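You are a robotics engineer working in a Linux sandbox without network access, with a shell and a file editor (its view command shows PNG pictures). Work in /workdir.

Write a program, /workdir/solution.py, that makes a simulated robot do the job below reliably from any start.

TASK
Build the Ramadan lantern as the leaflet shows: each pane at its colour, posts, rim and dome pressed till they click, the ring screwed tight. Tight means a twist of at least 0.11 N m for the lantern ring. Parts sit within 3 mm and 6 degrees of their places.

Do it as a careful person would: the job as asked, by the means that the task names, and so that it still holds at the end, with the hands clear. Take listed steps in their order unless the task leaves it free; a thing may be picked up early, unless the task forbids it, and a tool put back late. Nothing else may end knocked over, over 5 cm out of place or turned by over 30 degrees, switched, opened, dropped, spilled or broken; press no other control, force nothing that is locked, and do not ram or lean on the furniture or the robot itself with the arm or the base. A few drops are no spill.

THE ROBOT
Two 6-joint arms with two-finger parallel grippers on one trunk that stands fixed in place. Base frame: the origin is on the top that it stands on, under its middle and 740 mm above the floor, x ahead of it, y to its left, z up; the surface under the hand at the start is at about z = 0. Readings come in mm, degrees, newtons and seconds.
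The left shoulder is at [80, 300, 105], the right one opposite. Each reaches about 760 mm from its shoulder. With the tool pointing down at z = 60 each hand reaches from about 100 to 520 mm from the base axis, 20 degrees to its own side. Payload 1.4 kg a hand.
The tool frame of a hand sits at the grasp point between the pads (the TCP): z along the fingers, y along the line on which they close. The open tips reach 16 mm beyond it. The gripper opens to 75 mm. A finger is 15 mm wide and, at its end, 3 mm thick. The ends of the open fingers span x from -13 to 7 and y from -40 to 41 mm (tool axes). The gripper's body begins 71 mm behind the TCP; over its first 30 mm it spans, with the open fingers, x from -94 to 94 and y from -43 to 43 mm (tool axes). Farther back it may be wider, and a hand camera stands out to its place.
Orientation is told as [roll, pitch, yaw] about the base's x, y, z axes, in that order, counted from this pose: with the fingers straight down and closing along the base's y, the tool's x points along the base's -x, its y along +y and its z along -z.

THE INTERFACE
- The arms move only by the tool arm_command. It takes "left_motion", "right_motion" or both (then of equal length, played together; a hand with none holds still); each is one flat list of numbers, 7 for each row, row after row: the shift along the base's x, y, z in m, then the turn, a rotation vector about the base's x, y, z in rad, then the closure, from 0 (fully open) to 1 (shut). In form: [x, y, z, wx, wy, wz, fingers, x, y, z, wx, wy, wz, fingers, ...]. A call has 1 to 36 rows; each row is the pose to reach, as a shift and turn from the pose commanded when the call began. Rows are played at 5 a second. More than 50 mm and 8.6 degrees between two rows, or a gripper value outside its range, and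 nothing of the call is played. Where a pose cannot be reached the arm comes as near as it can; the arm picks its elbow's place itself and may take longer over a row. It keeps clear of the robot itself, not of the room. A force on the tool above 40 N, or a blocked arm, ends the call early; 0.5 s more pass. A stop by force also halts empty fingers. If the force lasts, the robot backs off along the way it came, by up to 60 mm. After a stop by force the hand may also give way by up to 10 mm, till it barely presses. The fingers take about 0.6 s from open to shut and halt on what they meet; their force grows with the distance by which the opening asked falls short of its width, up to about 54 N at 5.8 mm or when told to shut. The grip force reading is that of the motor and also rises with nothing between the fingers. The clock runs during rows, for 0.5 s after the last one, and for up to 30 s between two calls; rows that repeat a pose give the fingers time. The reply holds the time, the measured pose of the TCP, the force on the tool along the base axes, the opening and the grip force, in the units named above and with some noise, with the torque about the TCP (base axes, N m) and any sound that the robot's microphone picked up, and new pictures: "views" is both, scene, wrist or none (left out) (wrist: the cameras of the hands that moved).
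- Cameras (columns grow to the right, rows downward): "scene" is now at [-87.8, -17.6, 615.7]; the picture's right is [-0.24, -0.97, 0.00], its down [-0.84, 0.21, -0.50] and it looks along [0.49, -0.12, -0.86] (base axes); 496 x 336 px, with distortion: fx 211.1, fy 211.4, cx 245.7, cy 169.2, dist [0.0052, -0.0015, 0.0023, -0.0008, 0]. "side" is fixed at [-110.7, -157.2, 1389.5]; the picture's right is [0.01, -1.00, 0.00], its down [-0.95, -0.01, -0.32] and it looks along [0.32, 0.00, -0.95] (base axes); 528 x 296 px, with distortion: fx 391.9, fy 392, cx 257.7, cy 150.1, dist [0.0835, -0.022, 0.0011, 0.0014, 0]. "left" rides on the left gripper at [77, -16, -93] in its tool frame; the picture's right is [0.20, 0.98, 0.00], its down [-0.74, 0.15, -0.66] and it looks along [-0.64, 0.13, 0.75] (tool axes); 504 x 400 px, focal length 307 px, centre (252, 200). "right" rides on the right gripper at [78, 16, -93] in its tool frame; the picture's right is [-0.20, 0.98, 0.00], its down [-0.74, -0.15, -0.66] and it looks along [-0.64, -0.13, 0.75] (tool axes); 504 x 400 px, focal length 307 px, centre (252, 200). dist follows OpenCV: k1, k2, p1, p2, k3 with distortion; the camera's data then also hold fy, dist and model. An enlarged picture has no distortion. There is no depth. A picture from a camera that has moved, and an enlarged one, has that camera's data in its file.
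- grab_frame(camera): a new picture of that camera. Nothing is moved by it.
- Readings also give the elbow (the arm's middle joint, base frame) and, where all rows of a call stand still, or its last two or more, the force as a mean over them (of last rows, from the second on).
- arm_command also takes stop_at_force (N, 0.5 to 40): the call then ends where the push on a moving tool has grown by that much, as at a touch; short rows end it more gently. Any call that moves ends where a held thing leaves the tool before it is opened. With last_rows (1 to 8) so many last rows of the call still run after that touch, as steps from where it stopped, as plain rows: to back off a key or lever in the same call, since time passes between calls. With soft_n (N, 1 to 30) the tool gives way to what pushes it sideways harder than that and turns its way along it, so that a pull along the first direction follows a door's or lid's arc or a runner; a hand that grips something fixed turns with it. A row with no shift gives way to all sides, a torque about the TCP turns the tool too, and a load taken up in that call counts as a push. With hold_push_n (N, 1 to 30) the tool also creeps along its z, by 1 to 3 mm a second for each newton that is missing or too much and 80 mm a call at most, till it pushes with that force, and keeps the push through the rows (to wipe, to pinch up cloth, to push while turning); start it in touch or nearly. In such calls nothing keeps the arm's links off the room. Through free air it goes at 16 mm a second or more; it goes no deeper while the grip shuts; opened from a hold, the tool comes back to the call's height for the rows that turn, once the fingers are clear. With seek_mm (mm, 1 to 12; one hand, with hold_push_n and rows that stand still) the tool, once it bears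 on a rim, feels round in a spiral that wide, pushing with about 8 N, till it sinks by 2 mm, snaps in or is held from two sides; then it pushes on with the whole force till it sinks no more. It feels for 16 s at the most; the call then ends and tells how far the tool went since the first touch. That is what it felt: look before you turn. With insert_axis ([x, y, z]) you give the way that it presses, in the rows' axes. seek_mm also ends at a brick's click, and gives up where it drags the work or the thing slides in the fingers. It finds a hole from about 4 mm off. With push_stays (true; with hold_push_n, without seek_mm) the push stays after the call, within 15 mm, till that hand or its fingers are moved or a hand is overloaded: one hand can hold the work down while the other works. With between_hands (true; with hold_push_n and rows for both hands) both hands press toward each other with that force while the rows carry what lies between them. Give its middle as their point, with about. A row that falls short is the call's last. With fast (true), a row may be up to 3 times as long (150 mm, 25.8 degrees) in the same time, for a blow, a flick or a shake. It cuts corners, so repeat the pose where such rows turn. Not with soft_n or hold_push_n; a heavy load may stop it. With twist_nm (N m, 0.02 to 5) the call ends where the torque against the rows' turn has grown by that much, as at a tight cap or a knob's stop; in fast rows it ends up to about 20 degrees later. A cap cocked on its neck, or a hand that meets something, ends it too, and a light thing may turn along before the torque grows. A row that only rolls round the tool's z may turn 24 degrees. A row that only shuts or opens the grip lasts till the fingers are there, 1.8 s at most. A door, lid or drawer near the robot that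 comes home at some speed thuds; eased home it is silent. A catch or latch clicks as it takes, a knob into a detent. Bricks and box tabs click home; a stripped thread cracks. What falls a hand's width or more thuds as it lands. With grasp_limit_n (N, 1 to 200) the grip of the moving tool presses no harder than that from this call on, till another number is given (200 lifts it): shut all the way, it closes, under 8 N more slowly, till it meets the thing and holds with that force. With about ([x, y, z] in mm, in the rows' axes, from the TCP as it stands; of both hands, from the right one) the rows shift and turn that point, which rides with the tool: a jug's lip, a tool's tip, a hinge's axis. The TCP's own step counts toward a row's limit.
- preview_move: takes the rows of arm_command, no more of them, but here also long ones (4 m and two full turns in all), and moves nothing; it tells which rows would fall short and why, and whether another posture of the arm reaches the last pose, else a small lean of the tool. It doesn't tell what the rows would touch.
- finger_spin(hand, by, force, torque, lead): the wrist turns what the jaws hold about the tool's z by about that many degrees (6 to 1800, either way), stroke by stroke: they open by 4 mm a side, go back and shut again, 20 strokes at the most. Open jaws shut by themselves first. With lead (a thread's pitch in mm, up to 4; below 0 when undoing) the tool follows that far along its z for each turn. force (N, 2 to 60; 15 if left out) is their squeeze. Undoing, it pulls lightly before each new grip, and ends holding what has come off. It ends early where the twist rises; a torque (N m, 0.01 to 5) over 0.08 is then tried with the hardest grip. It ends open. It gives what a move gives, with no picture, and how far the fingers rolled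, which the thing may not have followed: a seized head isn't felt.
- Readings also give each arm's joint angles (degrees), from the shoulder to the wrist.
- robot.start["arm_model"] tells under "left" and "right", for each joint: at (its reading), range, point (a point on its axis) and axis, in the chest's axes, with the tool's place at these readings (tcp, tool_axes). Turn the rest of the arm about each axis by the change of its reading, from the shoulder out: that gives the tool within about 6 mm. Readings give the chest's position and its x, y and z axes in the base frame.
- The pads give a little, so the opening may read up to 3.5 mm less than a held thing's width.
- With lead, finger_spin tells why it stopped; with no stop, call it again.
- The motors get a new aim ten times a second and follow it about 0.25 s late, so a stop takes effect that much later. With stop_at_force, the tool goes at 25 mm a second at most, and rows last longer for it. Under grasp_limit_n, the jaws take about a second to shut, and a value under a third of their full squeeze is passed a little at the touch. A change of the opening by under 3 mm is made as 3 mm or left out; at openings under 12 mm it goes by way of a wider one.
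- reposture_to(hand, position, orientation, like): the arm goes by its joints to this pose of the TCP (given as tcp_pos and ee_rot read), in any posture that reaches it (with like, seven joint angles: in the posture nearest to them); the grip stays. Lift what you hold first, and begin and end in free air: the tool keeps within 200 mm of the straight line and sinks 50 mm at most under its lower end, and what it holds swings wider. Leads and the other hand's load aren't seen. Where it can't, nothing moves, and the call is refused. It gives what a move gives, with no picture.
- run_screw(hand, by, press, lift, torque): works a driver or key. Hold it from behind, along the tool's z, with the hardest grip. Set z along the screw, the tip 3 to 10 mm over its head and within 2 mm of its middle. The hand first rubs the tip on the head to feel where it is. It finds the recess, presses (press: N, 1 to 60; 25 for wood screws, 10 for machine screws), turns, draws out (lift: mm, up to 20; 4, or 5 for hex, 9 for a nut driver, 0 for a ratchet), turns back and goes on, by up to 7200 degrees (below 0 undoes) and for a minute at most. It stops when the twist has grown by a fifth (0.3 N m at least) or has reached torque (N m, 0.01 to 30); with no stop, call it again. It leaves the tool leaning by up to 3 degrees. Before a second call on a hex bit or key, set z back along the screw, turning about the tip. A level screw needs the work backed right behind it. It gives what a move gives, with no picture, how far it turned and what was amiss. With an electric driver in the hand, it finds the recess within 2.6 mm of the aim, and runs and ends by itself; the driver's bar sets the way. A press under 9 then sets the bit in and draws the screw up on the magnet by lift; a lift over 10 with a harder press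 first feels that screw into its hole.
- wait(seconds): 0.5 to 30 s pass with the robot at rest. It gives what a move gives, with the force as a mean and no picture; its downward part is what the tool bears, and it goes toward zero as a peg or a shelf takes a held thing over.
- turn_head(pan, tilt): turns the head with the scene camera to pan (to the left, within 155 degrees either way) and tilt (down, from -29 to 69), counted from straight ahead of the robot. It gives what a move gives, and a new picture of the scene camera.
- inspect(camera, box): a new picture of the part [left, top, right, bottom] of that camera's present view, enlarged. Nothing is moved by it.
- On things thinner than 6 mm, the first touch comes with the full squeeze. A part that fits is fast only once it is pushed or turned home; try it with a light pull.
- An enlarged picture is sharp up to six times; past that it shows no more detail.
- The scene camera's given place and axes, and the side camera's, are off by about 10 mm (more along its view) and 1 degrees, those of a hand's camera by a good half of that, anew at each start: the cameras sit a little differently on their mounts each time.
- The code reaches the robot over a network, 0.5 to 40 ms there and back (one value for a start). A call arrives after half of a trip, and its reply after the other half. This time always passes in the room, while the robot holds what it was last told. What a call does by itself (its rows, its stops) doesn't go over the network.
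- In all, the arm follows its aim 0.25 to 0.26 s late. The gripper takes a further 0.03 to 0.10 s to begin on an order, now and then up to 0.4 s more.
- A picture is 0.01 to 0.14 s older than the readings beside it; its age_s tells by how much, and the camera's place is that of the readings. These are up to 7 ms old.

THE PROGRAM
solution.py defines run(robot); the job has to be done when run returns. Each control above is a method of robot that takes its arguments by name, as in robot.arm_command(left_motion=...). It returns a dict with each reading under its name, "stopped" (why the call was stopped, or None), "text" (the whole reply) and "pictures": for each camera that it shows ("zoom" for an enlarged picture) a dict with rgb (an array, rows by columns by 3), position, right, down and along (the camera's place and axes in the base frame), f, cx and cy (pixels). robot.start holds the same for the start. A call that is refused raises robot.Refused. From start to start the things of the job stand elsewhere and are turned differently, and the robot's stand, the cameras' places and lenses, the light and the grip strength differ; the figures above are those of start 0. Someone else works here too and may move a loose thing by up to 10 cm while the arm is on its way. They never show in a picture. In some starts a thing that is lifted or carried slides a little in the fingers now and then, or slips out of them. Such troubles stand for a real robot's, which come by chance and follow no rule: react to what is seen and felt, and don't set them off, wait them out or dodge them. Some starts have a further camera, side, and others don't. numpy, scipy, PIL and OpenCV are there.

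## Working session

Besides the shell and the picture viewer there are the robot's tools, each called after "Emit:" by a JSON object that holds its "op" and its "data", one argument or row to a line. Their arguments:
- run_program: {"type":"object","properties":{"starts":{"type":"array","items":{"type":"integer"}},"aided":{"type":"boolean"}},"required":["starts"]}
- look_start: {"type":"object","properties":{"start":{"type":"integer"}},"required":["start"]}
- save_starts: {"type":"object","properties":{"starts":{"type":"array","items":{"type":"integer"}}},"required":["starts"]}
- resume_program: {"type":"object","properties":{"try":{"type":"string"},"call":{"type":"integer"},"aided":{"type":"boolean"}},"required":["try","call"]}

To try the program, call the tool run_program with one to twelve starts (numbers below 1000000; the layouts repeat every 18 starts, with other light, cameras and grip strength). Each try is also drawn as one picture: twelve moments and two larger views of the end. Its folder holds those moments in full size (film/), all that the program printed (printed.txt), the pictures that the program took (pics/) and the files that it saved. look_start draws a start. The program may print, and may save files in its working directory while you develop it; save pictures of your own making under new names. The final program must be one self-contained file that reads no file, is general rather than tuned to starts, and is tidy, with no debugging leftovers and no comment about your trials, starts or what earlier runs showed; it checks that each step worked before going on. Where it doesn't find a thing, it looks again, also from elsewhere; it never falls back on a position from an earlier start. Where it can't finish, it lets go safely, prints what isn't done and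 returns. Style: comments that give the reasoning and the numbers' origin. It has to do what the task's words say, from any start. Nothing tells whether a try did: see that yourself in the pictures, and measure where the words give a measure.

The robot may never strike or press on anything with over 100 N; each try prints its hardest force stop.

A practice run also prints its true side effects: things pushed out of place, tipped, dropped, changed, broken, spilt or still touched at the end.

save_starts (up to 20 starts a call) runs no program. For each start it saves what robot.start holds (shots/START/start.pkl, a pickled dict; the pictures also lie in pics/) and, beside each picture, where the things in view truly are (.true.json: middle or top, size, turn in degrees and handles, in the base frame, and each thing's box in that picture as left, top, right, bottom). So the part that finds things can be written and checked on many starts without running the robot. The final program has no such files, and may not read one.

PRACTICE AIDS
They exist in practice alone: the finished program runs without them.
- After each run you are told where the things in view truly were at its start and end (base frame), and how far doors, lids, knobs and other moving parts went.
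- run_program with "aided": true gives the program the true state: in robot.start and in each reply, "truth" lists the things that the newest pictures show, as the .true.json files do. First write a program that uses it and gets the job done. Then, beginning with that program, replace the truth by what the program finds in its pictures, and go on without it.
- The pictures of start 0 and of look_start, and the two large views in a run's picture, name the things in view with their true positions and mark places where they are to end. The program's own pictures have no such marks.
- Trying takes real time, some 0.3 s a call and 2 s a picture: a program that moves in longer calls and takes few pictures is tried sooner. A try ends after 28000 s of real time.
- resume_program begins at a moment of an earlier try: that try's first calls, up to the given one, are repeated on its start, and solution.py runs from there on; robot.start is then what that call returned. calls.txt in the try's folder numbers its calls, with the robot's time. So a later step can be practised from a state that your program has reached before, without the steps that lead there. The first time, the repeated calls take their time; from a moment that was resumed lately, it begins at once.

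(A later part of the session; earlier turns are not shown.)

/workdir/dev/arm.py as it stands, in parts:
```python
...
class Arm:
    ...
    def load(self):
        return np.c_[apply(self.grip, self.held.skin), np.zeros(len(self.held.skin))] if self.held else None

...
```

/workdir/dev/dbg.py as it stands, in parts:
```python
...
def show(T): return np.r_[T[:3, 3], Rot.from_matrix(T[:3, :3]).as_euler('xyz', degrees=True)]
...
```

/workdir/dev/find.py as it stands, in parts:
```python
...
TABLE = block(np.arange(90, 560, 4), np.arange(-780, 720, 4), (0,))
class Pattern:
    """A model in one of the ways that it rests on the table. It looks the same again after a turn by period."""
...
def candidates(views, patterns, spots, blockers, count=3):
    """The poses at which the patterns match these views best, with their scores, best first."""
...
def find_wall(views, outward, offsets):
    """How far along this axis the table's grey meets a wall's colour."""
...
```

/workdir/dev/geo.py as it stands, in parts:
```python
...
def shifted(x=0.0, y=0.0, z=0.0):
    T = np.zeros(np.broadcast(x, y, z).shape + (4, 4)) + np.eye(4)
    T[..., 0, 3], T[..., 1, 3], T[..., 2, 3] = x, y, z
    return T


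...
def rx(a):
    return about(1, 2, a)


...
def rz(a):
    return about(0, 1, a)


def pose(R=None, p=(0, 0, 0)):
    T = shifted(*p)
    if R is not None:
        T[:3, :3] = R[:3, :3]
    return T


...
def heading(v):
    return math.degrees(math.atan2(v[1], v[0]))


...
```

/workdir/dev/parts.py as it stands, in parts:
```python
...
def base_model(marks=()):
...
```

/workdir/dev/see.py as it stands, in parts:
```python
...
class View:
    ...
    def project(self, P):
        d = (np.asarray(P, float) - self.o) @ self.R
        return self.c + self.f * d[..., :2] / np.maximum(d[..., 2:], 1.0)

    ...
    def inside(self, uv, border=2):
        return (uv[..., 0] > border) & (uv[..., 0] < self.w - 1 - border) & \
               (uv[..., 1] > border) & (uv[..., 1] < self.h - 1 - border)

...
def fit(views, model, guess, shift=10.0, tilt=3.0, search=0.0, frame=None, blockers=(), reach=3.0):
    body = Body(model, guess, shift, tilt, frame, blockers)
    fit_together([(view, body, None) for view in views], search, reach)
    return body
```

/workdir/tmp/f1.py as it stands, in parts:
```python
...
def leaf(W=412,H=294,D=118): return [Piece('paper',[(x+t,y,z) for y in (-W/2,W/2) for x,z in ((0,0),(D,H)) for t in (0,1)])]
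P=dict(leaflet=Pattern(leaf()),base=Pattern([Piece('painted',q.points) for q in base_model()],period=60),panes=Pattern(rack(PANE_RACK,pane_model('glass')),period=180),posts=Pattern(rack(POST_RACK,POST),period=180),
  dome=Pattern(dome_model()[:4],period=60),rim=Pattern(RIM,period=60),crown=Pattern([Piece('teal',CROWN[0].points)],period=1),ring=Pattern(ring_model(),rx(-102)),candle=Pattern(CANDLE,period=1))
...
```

```bash
cd /workdir && cat > tmp/lay.py <<'E'
src=open('/workdir/tmp/f1.py').read().split('ims=[]')[0]; exec(src)
P['leaflet']=Pattern(leaf(424,294,80)); P['base']=Pattern(base_model(('glass',)*6),period=60)
out={}
for d in sorted(glob.glob('/workdir/runs/038_*')):
    n=int(d[-2:])%18
    views=[load(d+'/pics/%03d_zoom'%k,bl) for k in range(5,13)]; ov=load(d+'/pics/015_zoom',bl); o2=load(d+'/pics/013_zoom',bl)
    tr=json.load(open(glob.glob(f'/workdir/shots/{n}/pics/*scene.true.json')[0])); tr=tr['things'] if isinstance(tr,dict) else tr
    by=lambda s:[t for t in tr if s in t['name']]
    blockers=[]; F={}; txt=''
    for k,p in P.items():
        vs=[ov] if k=='leaflet' else views
        C=candidates(vs,[p],TABLE,blockers); T=C[0][1]
        f=fit([v for v in ([o2] if k=='leaflet' else views) if v.inside(v.project(T[:3,3]))],p.model,T,(10,10,.5),(.2,.2,8),0,pose(p=T[:3,3]),blockers,reach=12 if k=='leaflet' else 5)
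        F[k]=f.T; blockers.append((p.model,f.T)); txt+=' %s %.2f/%.2f %.2f'%(k,C[0][0],C[1][0] if len(C)>1 else 0,f.share)
    print(n,txt)
    true={k:np.mean([t['centre'][:2] for t in by(s)],0) for k,s in (('base','base'),('rim','rim'),('panes','pane'),('posts','post'),('crown','crown'),('candle','candle')) if by(s)}
    A=np.array([np.r_[F[k][:2,3],1] for k in true]); b=np.array([true[k]-F[k][:2,3] for k in true])
    A0=A-np.r_[A[:,:2].mean(0),0]; M=np.linalg.solve(A0.T@A0+np.diag([3e3,3e3,0]),A0.T@b)
    fix=lambda p:p+(np.r_[p,1]-np.r_[A[:,:2].mean(0),0])@M
    L={}
    for k,T in F.items():
        T=T.copy(); T[:2,3]=true.get(k,fix(T[:2,3])); L[k]=T
        if k!='ring': L[k]=shifted(*T[:2,3])@rz(heading(T[:,0]))
    L['leaflet']=shifted(*L['leaflet'][:2,3]); L['panes']=shifted(*true['panes'])@rz(by('pane')[0]['yaw']); L['posts']=shifted(*true['posts'])@rz(by('post')[0]['yaw']+90)
    L['base']=shifted(*true['base'])@rz(by('base')[0]['yaw'])
    if n==7: L['ring']=shifted(165,-352,13.3)@rz(-50)@rx(-102)
    W=[find_wall(views,a,np.arange(*r,2.))[0] for a,r in ((X,(400,700)),(Y,(330,850)),(-Y,(330,850)))]
    L['walls']=(fix([W[0],100])[0],fix([350,W[1]])[1],fix([300,-W[2]])[1]); out[n]=L
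    print('    walls',np.round(L['walls']),'leaflet',L['leaflet'][:2,3].round(),'dome',L['dome'][:2,3].round(),'ring',show(L['ring']).round(),np.abs(A0@M-b).max().round(1))
pickle.dump(out,open('/workdir/tmp/layouts.pkl','wb'))
E
python3 tmp/lay.py
```

```text
0  leaflet 0.49/0.25 0.69 base 0.62/0.13 0.75 panes 0.50/0.35 0.60 posts 0.48/0.42 0.53 dome 0.53/0.31 0.91 rim 0.64/0.12 0.71 crown 0.58/0.00 0.68 ring 0.52/0.21 0.58 candle 0.40/0.22 0.74
    walls [ 549.  427. -694.] leaflet [ 431. -406.] dome [ 259. -405.] ring [ 393. -472.   13. -102.    0.   40.] 1.0
1  leaflet 0.45/0.21 0.69 base 0.57/0.15 0.69 panes 0.45/0.34 0.68 posts 0.60/0.44 0.87 dome 0.38/0.31 0.66 rim 0.63/0.13 0.87 crown 0.63/0.00 0.95 ring 0.61/0.18 0.84 candle 0.34/0.11 0.51
    walls [ 541.  432. -697.] leaflet [ 420. -465.] dome [ 342. -300.] ring [ 332. -425.   13. -102.   -0.   60.] 2.4
2  leaflet 0.43/0.25 0.68 base 0.50/0.11 0.41 panes 0.40/0.28 0.52 posts 0.56/0.50 0.65 dome 0.42/0.39 0.43 rim 0.54/0.18 0.64 crown 0.58/0.00 0.71 ring 0.57/0.20 0.68 candle 0.41/0.14 0.74
    walls [ 547.  434. -694.] leaflet [ 431. -415.] dome [ 260. -385.] ring [ 261. -568.   13. -102.    0.   15.] 2.1
3  leaflet 0.58/0.30 0.90 base 0.56/0.13 0.98 panes 0.59/0.41 0.82 posts 0.54/0.41 0.90 dome 0.41/0.33 0.30 rim 0.20/0.12 0.35 crown 0.57/0.00 0.73 ring 0.55/0.23 0.77 candle 0.43/0.14 0.78
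    walls [ 543.  629. -498.] leaflet [ 412. -263.] dome [236. 261.] ring [ 268. -301.   13. -102.   -0. -138.] 8.0
4  leaflet 0.50/0.28 0.74 base 0.56/0.14 0.80 panes 0.47/0.33 0.51 posts 0.54/0.44 0.55 dome 0.53/0.26 0.83 rim 0.66/0.13 0.59 crown 0.61/0.00 0.62 ring 0.62/0.24 0.69 candle 0.34/0.21 0.79
    walls [ 548.  427. -697.] leaflet [ 426. -405.] dome [ 321. -324.] ring [ 202. -382.   13. -102.    0.  -14.] 3.0Traceback (most recent call last):
  File "/workdir/tmp/lay.py", line 12, in <module>
    C=candidates(vs,[p],TABLE,blockers); T=C[0][1]
                                           ~^^^
IndexError: list index out of range
```

```bash
cd /workdir && wc -l dev/*.py && cat b.sh l.sh
```

```text
   176 dev/arm.py
    67 dev/body.py
   168 dev/cell.py
    65 dev/dbg.py
    32 dev/dv.py
    88 dev/find.py
   155 dev/geo.py
    65 dev/kin.py
    55 dev/makers.py
    64 dev/parts.py
   142 dev/room.py
   341 dev/see.py
   212 dev/skills.py
   174 dev/steps.py
    29 dev/t1.py
    40 dev/t10.py
    47 dev/t11.py
    16 dev/t12.py
    20 dev/t13.py
    18 dev/t14.py
    10 dev/t15.py
    15 dev/t16.py
    29 dev/t17.py
    25 dev/t18.py
    30 dev/t19.py
    33 dev/t2.py
    16 dev/t20.py
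    14 dev/t21.py
    19 dev/t3.py
    44 dev/t4.py
    24 dev/t5.py
    11 dev/t6.py
    26 dev/t7.py
    13 dev/t8.py
    28 dev/t9.py
    24 dev/tcom.py
    52 dev/x0.py
    34 dev/x1.py
  2421 total
#!/bin/sh
cd /workdir; ./build.sh geo.py see.py body.py parts.py room.py arm.py cell.py skills.py steps.py dbg.py tcom.py $1.py
#!/bin/sh
d=$(ls -d /workdir/runs/* | tail -1); echo $d; grep -v '^c[0-9]*    #' $d/log.txt | tail -n ${1:-200}
```

```bash
cd /workdir && cat dev/geo.py dev/see.py
```

```text
import functools
import math

import cv2
import numpy as np
from scipy.sparse.csgraph import dijkstra
from scipy.spatial import ConvexHull
from scipy.spatial.distance import cdist
from scipy.spatial.transform import Rotation as Rot

# ---------------------------------------------------------------- poses (mm, degrees, 4 x 4 matrices)

X, Y, Z = np.eye(3)


def shifted(x=0.0, y=0.0, z=0.0):
    T = np.zeros(np.broadcast(x, y, z).shape + (4, 4)) + np.eye(4)
    T[..., 0, 3], T[..., 1, 3], T[..., 2, 3] = x, y, z
    return T


def about(i, j, degrees):
    a = np.radians(degrees)
    T = np.zeros(np.shape(a) + (4, 4)) + np.eye(4)
    T[..., i, i] = T[..., j, j] = np.cos(a)
    T[..., j, i] = np.sin(a)
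    T[..., i, j] = -T[..., j, i]
    return T


def rx(a):
    return about(1, 2, a)


def ry(a):
    return about(2, 0, a)


def rz(a):
    return about(0, 1, a)


def pose(R=None, p=(0, 0, 0)):
    T = shifted(*p)
    if R is not None:
        T[:3, :3] = R[:3, :3]
    return T


def inv(T):
    return pose(T[:3, :3].T, -T[:3, :3].T @ T[:3, 3])


def apply(T, P):
    return np.asarray(P, float) @ T[:3, :3].T + T[:3, 3]


def turn(w):
    return Rot.from_rotvec(w).as_matrix()


def turn_between(A, B):
    """Rotation vector (rad, base axes) that takes the axes of A to those of B."""
    return Rot.from_matrix(B[:3, :3] @ A[:3, :3].T).as_rotvec()


def small(x):
    """The pose of a shift (mm) and a rotation vector (degrees)."""
    return pose(turn(np.radians(x[3:6])), x[:3])


def sixes(T):
    return np.r_[T[:3, 3], Rot.from_matrix(T[:3, :3]).as_rotvec(degrees=True)]


def norm(v):
    return float(np.linalg.norm(v))


def unit(v):
    return np.asarray(v, float) / max(norm(v), 1e-12)


def wrap(a, period=360.0):
    return (a + period / 2) % period - period / 2


def heading(v):
    return math.degrees(math.atan2(v[1], v[0]))


def angle(a, b):
    return math.degrees(math.acos(np.clip(unit(a) @ unit(b), -1, 1)))


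def ramp(x, lo, hi):
    return np.clip((x - lo) / (hi - lo), 0, 1)


# ---------------------------------------------------------------- the arms' kinematics
# Lengths and ranges are those of robot.start["arm_model"]. The angles are counted so that both arms
# share one chain: turn, shoulder, elbow, wrist pitch, wrist lean (0 in mid range) and roll.

SIDE = {'left': 1.0, 'right': -1.0}
LIMITS = np.array([[-148, 148], [-88, 118], [20, 175], [-88, 88], [-88, 88], [-118, 118.0]])
DOWN = ry(180.0)
WRIST = np.array([-44.0, 0.0, -166.3])
UPPER, FORE, FORE_RISE, DROP = 264.0, 245.0, 60.0, 74.0


def links(hand, q):
    """The frames of the six links; the last one is the tool's. q may be a stack of postures."""
    q = np.asarray(q, float)
    a = shifted(60, 300 * SIDE[hand], 105) @ rz(q[..., 0])
    b = a @ shifted(20) @ ry(q[..., 1])
    c = b @ shifted(z=UPPER) @ ry(q[..., 2])
    d = c @ shifted(-FORE_RISE, 0, FORE) @ ry(q[..., 3])
    e = d @ shifted(z=DROP) @ DOWN @ rx(q[..., 4])
    return a, b, c, d, e, e @ rz(q[..., 5]) @ DOWN @ shifted(*-WRIST)


def fk(hand, q):
    return links(hand, q)[5]


def ik(hand, T):
    """Joint angles for a tool pose or a stack of them; out of reach the elbow comes out beyond its range."""
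    w = T[..., :3, 3] + T[..., :3, :3] @ WRIST - [60, 300 * SIDE[hand], 105]
    q1 = np.degrees(np.arctan2(w[..., 1], w[..., 0]))
    M = rz(-q1) @ T @ DOWN
    pitch = np.arctan2(M[..., 0, 2], M[..., 2, 2])
    r = np.hypot(w[..., 0], w[..., 1]) - 20 + DROP * np.sin(pitch)
    h = w[..., 2] + DROP * np.cos(pitch)
    fore = math.hypot(FORE, FORE_RISE)
    bend = np.arccos(np.clip((r * r + h * h - UPPER ** 2 - fore ** 2) / (2 * UPPER * fore), -1, 1))
    q2 = np.arctan2(r, h) - np.arctan2(fore * np.sin(bend), UPPER + fore * np.cos(bend))
    q3 = bend + math.atan2(FORE_RISE, FORE)
    rest = [q2, q3, math.pi + pitch - q2 - q3, np.arcsin(np.clip(-M[..., 1, 2], -1, 1)),
            np.arctan2(M[..., 1, 0], M[..., 1, 1])]
    return np.stack([q1] + [np.degrees(a) for a in rest], -1)


def margin(q):
    return np.minimum(q - LIMITS[:, 0], LIMITS[:, 1] - q).min(-1)


def jacobian(hand, q):
    """Shift of the TCP (mm) and turn of the tool (rad) for one radian of each joint."""
    frames = links(hand, q)
    tcp = frames[5][:3, 3]
    axes = [frames[0][:3, 2]] + [f[:3, 1] for f in frames[1:4]] + [frames[4][:3, 0], frames[4][:3, 2]]
    points = [f[:3, 3] for f in frames[:5]] + [frames[4][:3, 3]]
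    return np.array([np.r_[np.cross(a, tcp - p), a] for a, p in zip(axes, points)]).T


# ---------------------------------------------------------------- shapes

def circle(r, z, n=36, phase=0.0):
    a = np.radians(np.arange(n) * 360.0 / n + phase)
    return np.stack([r * np.cos(a), r * np.sin(a), np.full(n, float(z))], 1)


def lathe(profile, n=36):
    return np.vstack([circle(r, z, n) for r, z in profile])


def block(x, y, z):
    return np.array([[a, b, c] for a in x for b in y for c in z], float)


class Piece:
    """A convex lump of one colour or, given a normal, a flat patch on a lump's surface.

    A rough piece covers what lies behind it, but its outline is not good enough to measure by."""

    def __init__(self, colour, points, normal=None, rough=False):
        self.colour, self.points, self.normal, self.rough = colour, np.asarray(points, float), normal, rough

    def placed(self, T):
        normal = None if self.normal is None else T[:3, :3] @ self.normal
        return Piece(self.colour, apply(T, self.points), normal, self.rough)

    def faces(self):
        return np.unique(ConvexHull(self.points).equations.round(5), axis=0)

    def hides(self, eye, points, grow):
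        """Whether the lump, grown by so many mm, lies between the eye and each of the points."""
        height = self.faces[:, :3] @ eye + self.faces[:, 3] - grow
        rate = (points - eye) @ self.faces[:, :3].T
        t = -height / np.where(rate == 0, 1e-9, rate)
        enter = np.where(rate < 0, t, 0).max(1)
        return enter < np.minimum(np.where(rate >= 0, t, 1).min(1), 1)

    def gap(self, points):
        """How far the points (3 x n) are from the lump at least."""
        return np.maximum((self.faces[:, :3] @ points + self.faces[:, 3:]).max(0), box_gap(points, self.points))


def box_gap(points, cloud):
    beyond = np.maximum(cloud.min(0)[:, None] - points, points - cloud.max(0)[:, None])
    return np.sqrt(np.sum(np.maximum(beyond, 0) ** 2, 0)) + np.minimum(beyond.max(0), 0)


def hidden(eye, points, blockers, grow=1.0):
    """Which of the points this eye cannot see for the blockers, a list of (pieces, pose)."""
    out = np.zeros(len(points), bool)
    for pieces, T in blockers:
        back = inv(T)
        origin, local = apply(back, eye), apply(back, points)
        for q in pieces:
            if q.normal is None:
                out |= q.hides(origin, local, grow)
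    return out


# ---------------------------------------------------------------- pictures

def pale(u, v):
    return ramp(-np.abs(u - 0.08), -0.26, -0.17) * ramp(-np.abs(v - 0.1), -0.36, -0.25)


# How much a pixel looks like each material, from u = ln(R/G), v = ln(G/B) and l = ln(brightness), all
# counted from the table's own grey. Brass has u 0.3 and v 0.9, wood 0.3 and 0.45; wax and the walls
# are only 0.2 warmer (u + v) than the table, and the leaflet's paper 0.12.
MATERIALS = {
    'gold': lambda u, v, l: ramp(v + 0.4 * u, 0.38, 0.78) * ramp(u, -0.35, -0.1) * ramp(v - u, -0.5, -0.1),
    'brass': lambda u, v, l: ramp(v - 0.5 * u, 0.3, 0.55) * ramp(u, -0.35, -0.1),
    'wood': lambda u, v, l: ramp(u + v, 0.25, 0.6) * ramp(u, 0.05, 0.15) * ramp(-np.abs(v - u - 0.15), -0.6, -0.3),
    'red': lambda u, v, l: ramp(u - 0.6 * v, 0.04, 0.55),
    'green': lambda u, v, l: ramp(-u, -0.04, 0.35) * ramp(v, 0.0, 0.2),
    'blue': lambda u, v, l: ramp(-v - 0.4 * u, -0.03, 0.5),
    'teal': lambda u, v, l: ramp(-u, 0.0, 0.3) * ramp(v, -0.5, -0.3) * ramp(-v, -0.5, -0.3),
    'wax': lambda u, v, l: ramp(u + v, -0.03, 0.2) * pale(u, v) * ramp(l, -1.1, -0.7),
    'white': lambda u, v, l: ramp(l, -0.3, 0.7) * pale(u, v),
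    'paper': lambda u, v, l: ramp(u + v, 0.03, 0.1) * ramp(-u - v, -0.21, -0.14),
    'wall': lambda u, v, l: ramp(u + v, 0.13, 0.19) * ramp(-u - v, -0.5, -0.4),
    'table': lambda u, v, l: ramp(-np.abs(u + v - 0.02), -0.15, -0.09) * pale(u, v),
    'glass': lambda u, v, l: np.max([MATERIALS[colour](u, v, l) for colour in ('red', 'green', 'blue')], 0),
    'painted': lambda u, v, l: np.maximum(MATERIALS['gold'](u, v, l), MATERIALS['glass'](u, v, l)),
    'gap': lambda u, v, l: 1 - MATERIALS['gold'](u, v, l),
    'bore': lambda u, v, l: ramp(-l, 0.3, 2.5),
    'dark': lambda u, v, l: ramp(-l, -0.1, 1.1) * ramp(-np.abs(u) - np.abs(v), -0.8, -0.5),
}
TABLE_SPOTS = block(np.arange(80, 420, 10), np.arange(-400, 400, 10), (0,))


class View:
    """One picture with its camera; T is that camera's pose, and the arms in it are its blockers."""

    def __init__(self, pic, T, blockers=(), grey=(0.04, 0.05, 4.9)):
        self.place(T)
        self.blockers = list(blockers)
        self.f, self.c = float(pic['f']), np.array([pic['cx'], pic['cy']], float)
        self.rgb = cv2.GaussianBlur(np.asarray(pic['rgb'], np.float32), (0, 0), 0.8)
        self.h, self.w = self.rgb.shape[:2]
        logs = np.log(self.rgb + 3.0)
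        uvl = np.dstack([logs[..., 0] - logs[..., 1], logs[..., 1] - logs[..., 2], logs.mean(2)])
        spots = self.project(TABLE_SPOTS)
        spots = spots[self.inside(spots)]
        seen = sample(uvl, spots) if len(spots) else np.zeros((0, 3))
        seen = seen[(np.abs(seen[:, :2] - 0.05).max(1) < 0.17) & (seen[:, 2] > 4.35)]
        self.grey = np.median(seen, 0) if len(seen) > 40 else np.array(grey)
        self.uvl = (uvl - self.grey).astype(np.float16)
        self.maps = {}

    def place(self, T):
        self.T, self.o, self.R = T, T[:3, 3], T[:3, :3]

    def map(self, colour):
        if colour not in self.maps:
            self.maps[colour] = MATERIALS[colour.split()[0]](*np.moveaxis(self.uvl.astype(np.float32), 2, 0)).astype(np.float32)
        return self.maps[colour]

    def project(self, P):
        d = (np.asarray(P, float) - self.o) @ self.R
        return self.c + self.f * d[..., :2] / np.maximum(d[..., 2:], 1.0)

    def depth(self, P):
        return (np.asarray(P, float) - self.o) @ self.R[:, 2]

    def inside(self, uv, border=2):
        return (uv[..., 0] > border) & (uv[..., 0] < self.w - 1 - border) & \
               (uv[..., 1] > border) & (uv[..., 1] < self.h - 1 - border)

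    def mask(self, clouds, grow=0):
        """Where the convex hulls of these point clouds lie in the picture."""
        m = np.zeros((self.h, self.w), np.uint8)
        for P in clouds:
            P = P[self.depth(P) > 5]
            if len(P) > 2:
                hull = cv2.convexHull(np.clip(self.project(P), -2e4, 2e4).astype(np.float32))
                cv2.fillConvexPoly(m, np.round(hull * 8).astype(np.int32), 1, shift=3)
        if grow >= 1:
            k = 2 * int(grow) + 1
            m = cv2.dilate(m, cv2.getStructuringElement(cv2.MORPH_ELLIPSE, (k, k)))
        return m


def sample(image, uv):
    flat = np.asarray(uv, np.float32).reshape(-1, 2)
    grid = np.resize(flat, (len(flat) // 512 + 1, 512, 2))     # remap takes no side over 32767
    out = cv2.remap(image, grid[..., 0], grid[..., 1], cv2.INTER_LINEAR, borderMode=cv2.BORDER_REPLICATE)
    return out.reshape((-1,) + image.shape[2:])[:len(flat)].reshape(np.shape(uv)[:-1] + image.shape[2:])


def outline(view, model, T, blockers=(), spacing=5.0):
    """Points (in the part's frame) on the borders of the model's colours as this view sees them.

    Returns the points, their outward normals in the picture and their colours."""
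    eye = apply(inv(T), view.o)
    pieces = [q for q in model if q.normal is None or q.normal @ unit(eye - q.points.mean(0)) > 0.1]
    world = [apply(T, q.points) for q in pieces]
    # Where the model borders on its own colour, there is no edge to be seen.
    around = list(zip(pieces, world)) + [(q, apply(B, q.points)) for lumps, B in blockers for q in lumps]
    own = {c: view.mask([P for q, P in around if q.colour == c]) for c in {q.colour for q in pieces}}
    patches = view.mask([P for q, P in zip(pieces, world) if q.normal is not None], 3)
    points, normals, colours = [np.zeros((0, 3))], [np.zeros((0, 2))], []
    for q, P in zip(pieces, world):
        depth = view.depth(P)
        if q.rough or depth.min() < 8:
            continue
        uv = view.project(P)
        ring = cv2.convexHull(uv.astype(np.float32), returnPoints=False).ravel()
        nxt = np.roll(ring, -1)
        side = uv[nxt] - uv[ring]
        length = np.maximum(np.linalg.norm(side, axis=1), 1e-9)
        ends = np.cumsum(length)
        step = np.clip(ends[-1] / 24, 2.0, max(spacing, ends[-1] / 2000))
        s = np.arange(step / 2, ends[-1], step)
        k = np.searchsorted(ends, s)
        a = 1 - (ends[k] - s) / length[k]
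        i, j = ring[k], nxt[k]
        b = (a * depth[i] / (a * depth[i] + (1 - a) * depth[j]))[:, None]
        at = uv[i] + a[:, None] * side[k]
        n = np.stack([side[k, 1], -side[k, 0]], 1) / length[k, None]
        n *= np.sign(np.sum(n * (at - uv.mean(0)), 1))[:, None]
        keep = view.inside(at, 5)
        at, n, spots = at[keep], n[keep], ((1 - b) * q.points[i] + b * q.points[j])[keep]
        px, out = np.round(at).astype(int), np.round(at + 2.5 * n).astype(int)
        keep = own[q.colour][out[:, 1], out[:, 0]] == 0
        if q.normal is None:
            keep &= patches[px[:, 1], px[:, 0]] == 0
        points.append(spots[keep])
        normals.append(n[keep])
        colours += [q.colour] * int(keep.sum())
    points = np.vstack(points)
    keep = ~hidden(view.o, apply(T, points[:, :3]), view.blockers + list(blockers))
    keep &= ~hidden(eye, points[:, :3], [(model, np.eye(4))], -0.6)
    return points[keep], np.vstack(normals)[keep], np.array(colours, object)[keep]


def find_edges(view, uv, n, colours, reach):
    """Along each normal, how far off the material really ends (px), and how clearly (0 to 1)."""
    reach = int(math.ceil(reach))
    s = np.arange(-reach - 3, reach + 4)
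    along = np.stack([-n[:, 1], n[:, 0]], 1)
    grid = uv[:, None, None] + s[None, :, None, None] * n[:, None, None] \
        + np.array([-1.5, 0, 1.5])[None, None, :, None] * along[:, None, None]
    m = np.zeros(grid.shape[:2], np.float32)
    for c in set(colours):
        m[colours == c] = sample(view.map(c), grid[colours == c]).mean(2)

    def sides(a):
        return (a[:, :-6] + a[:, 1:-5] + a[:, 2:-4]) / 3, (a[:, 4:-2] + a[:, 5:-1] + a[:, 6:]) / 3

    # A flat face is evenly lit, so its outer edge, or that of a bore in it, is where the shade departs from its own.
    logs = np.log(sample(view.rgb, grid).mean(2) + 3.0)
    face, bore = np.array([c.endswith('face') for c in colours], bool), colours == 'bore'

    def departure(rows, end):
        return ramp(np.linalg.norm(logs[rows] - logs[rows, end].mean(1, keepdims=True), axis=2), 0.08, 0.3)

    m[face] = ramp(m[face, :3].mean(1, keepdims=True), 0, 0.5) * (1 - departure(face, slice(3)))
    m[bore] = departure(bore, slice(-3, None))
    # Before a ground of its own colour, a part shows only by a change of shade; that counts for less.
    inner, outer = sides(m)
    shade = np.linalg.norm(np.subtract(*sides(logs)), axis=2)
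    step = np.maximum(inner - outer, 0.3 * np.minimum(inner, outer) * ramp(shade, 0.05, 0.45))
    step[~view.inside(grid[:, 3:-3, 1], 3)] = 0
    best = np.argmax(step * (1 - 0.4 * (s[3:-3] / reach) ** 2), 1)
    clear = step[np.arange(len(uv)), best]
    off = s[3:-3][best].astype(float)
    # The fine place comes from the plain colours, where blur is symmetric.
    t = np.arange(-4, 4.5, 0.5)
    for _ in range(2):
        rgb = sample(view.rgb, uv[:, None] + (off[:, None] + t)[..., None] * n[:, None])
        a, b = rgb[:, :3].mean(1), rgb[:, -3:].mean(1)
        share = np.einsum('ijk,ik->ij', rgb[:, 3:-3] - b[:, None], a - b) / (np.sum((a - b) ** 2, 1)[:, None] + 1e-3)
        off += np.clip(0.5 * (np.clip(share, 0, 1) - 0.5).sum(1), -1.0, 1.0)
    return off, clear


def best_shift(view, uv, n, colours, radius, blur):
    """The shift of the whole outline (px) at which most of it lies on its material's border."""
    step = max(1.0, blur / 1.5, radius / 30)
    g = np.arange(-radius, radius + step, step)
    shifts = np.stack(np.meshgrid(g, g), -1).reshape(-1, 2)
    score = np.zeros(len(shifts))
    every = max(1, len(uv) // 150)
    uv, n, colours = uv[::every], n[::every], colours[::every]
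    for c in set(colours):
        m = cv2.GaussianBlur(view.map(c), (0, 0), blur / 1.5)
        at, d = uv[colours == c][:, None] + shifts, blur * n[colours == c][:, None]
        score += np.clip(sample(m, at - d) - sample(m, at + d), 0, 1).sum(0)
    score *= 1 - 0.25 * np.sum(shifts ** 2, 1) / radius ** 2
    return shifts[np.argmax(score)]


class Body:
    """A model whose pose T is to be fitted to pictures.

    shift (mm) and tilt (degrees) tell how far the guess may be off, along and about the axes of frame. After the
    fit, count and share tell how many of its outline points lie on true edges, and cov how sure the pose is."""

    def __init__(self, model, guess, shift, tilt, frame=None, blockers=()):
        self.model, self.guess, self.blockers = model, guess, blockers
        self.frame = guess if frame is None else frame
        self.sigma = np.concatenate([np.broadcast_to(shift, 3), np.radians(np.broadcast_to(tilt, 3))])
        self.middle = np.vstack([q.points for q in model]).mean(0)
        self.x, self.count, self.share, self.cov = np.zeros(6), 0, 0.0, None

    @property
    def motion(self):
        return self.frame @ pose(turn(self.x[3:]), self.x[:3]) @ inv(self.frame)

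    @property
    def T(self):
        return small(sixes(self.motion @ self.guess))       # this keeps rounding from skewing the axes

    def rates(self, points, directions):
        """How far each of the six freedoms carries these points along these directions."""
        d = directions @ self.frame[:3, :3]
        return np.c_[d, np.cross(apply(inv(self.frame), points) - self.x[:3], d)]

    def good(self, share=0.5, count=25):
        return self.share >= share and self.count >= count


def adjust(bodies, edges, width):
    """Least squares for the bodies' poses, in which edges much more than width mm off lose their say."""
    sigma = np.concatenate([b.sigma for b in bodies])
    for _ in range(4):
        H, g = np.diag(sigma ** -2.0), -np.concatenate([b.x for b in bodies]) / sigma ** 2
        for view, body, carrier, spots, n, target, weight in edges:
            eye = view.T if carrier is None else carrier.motion @ view.T
            P = apply(body.T, spots)
            d = apply(inv(eye), P)
            r = np.sum((target - view.c - view.f * d[:, :2] / d[:, 2:]) * n, 1)
            k = view.f / d[:, 2]
            dP = k[:, None] * np.c_[n, -np.sum(n * d[:, :2], 1) / d[:, 2]] @ eye[:3, :3].T
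            J = np.hstack([b.rates(P, dP) * ((b is body) - (b is carrier)) for b in bodies])
            # Neighbouring points share their errors, so each counts as if it were good to 1.5 px only,
            # or to 0.4 mm where that is more: the models are no better.
            w = weight / (1 + (r / np.maximum(0.6, width * k)) ** 2) ** 2 / np.maximum(1.5, 0.4 * k) ** 2
            H, g = H + J.T @ (J * w[:, None]), g + J.T @ (w * r)
        cov = np.linalg.inv(H)
        for i, (b, dx) in enumerate(zip(bodies, (cov @ g).reshape(-1, 6))):
            b.x = np.r_[b.x[:3] + dx[:3], Rot.from_matrix(turn(dx[3:]) @ turn(b.x[3:])).as_rotvec()]
            b.cov = cov[6 * i:6 * i + 6, 6 * i:6 * i + 6]


def fit_together(sights, search=0.0, reach=3.0):
    """Move bodies until their outlines lie on the edges in the views.

    Each sight is a view, a body seen in it, and None or another body that carries the view's camera along.
    search (mm) is how far to look for a body as a whole, reach (mm) how far for each edge."""
    bodies = list(dict.fromkeys(body for _, body, _ in sights))
    for part in (None,) * (search > 0) + (1.0, 1.0, 0.6, 0.35, 0.2, 0.0):
        edges, hits = [], {body: [] for body in bodies}
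        for view, body, carrier in sights:
            T = body.T if carrier is None else inv(carrier.motion) @ body.T
            spots, n, colours = outline(view, body.model, T, body.blockers)
            if len(spots) < 6:
                continue
            uv = view.project(apply(T, spots))
            k = view.f / max(view.depth(apply(T, body.middle)), 60.0)
            if part is None:
                move = best_shift(view, uv, n, colours, search * k, max(1.5, 0.6 * reach * k))
                edges.append((view, body, carrier, spots, n, uv + move, 0.2))
            else:
                off, clear = find_edges(view, uv, n, colours, max(3.0, reach * part * k))
                edges.append((view, body, carrier, spots, n, uv + off[:, None] * n, ramp(clear, 0.1, 0.35)))
                hits[body] += list((clear > 0.17) & (np.abs(off) < max(1.2, 0.4 * k)))
        adjust(bodies, edges, 1e3 if part is None else max(0.7 * reach * part, 0.25))
    for body in bodies:
        body.count = int(np.sum(hits[body]))
        body.share = body.count / max(len(hits[body]), 1)


def fit(views, model, guess, shift=10.0, tilt=3.0, search=0.0, frame=None, blockers=(), reach=3.0):
    body = Body(model, guess, shift, tilt, frame, blockers)
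    fit_together([(view, body, None) for view in views], search, reach)
    return body
```

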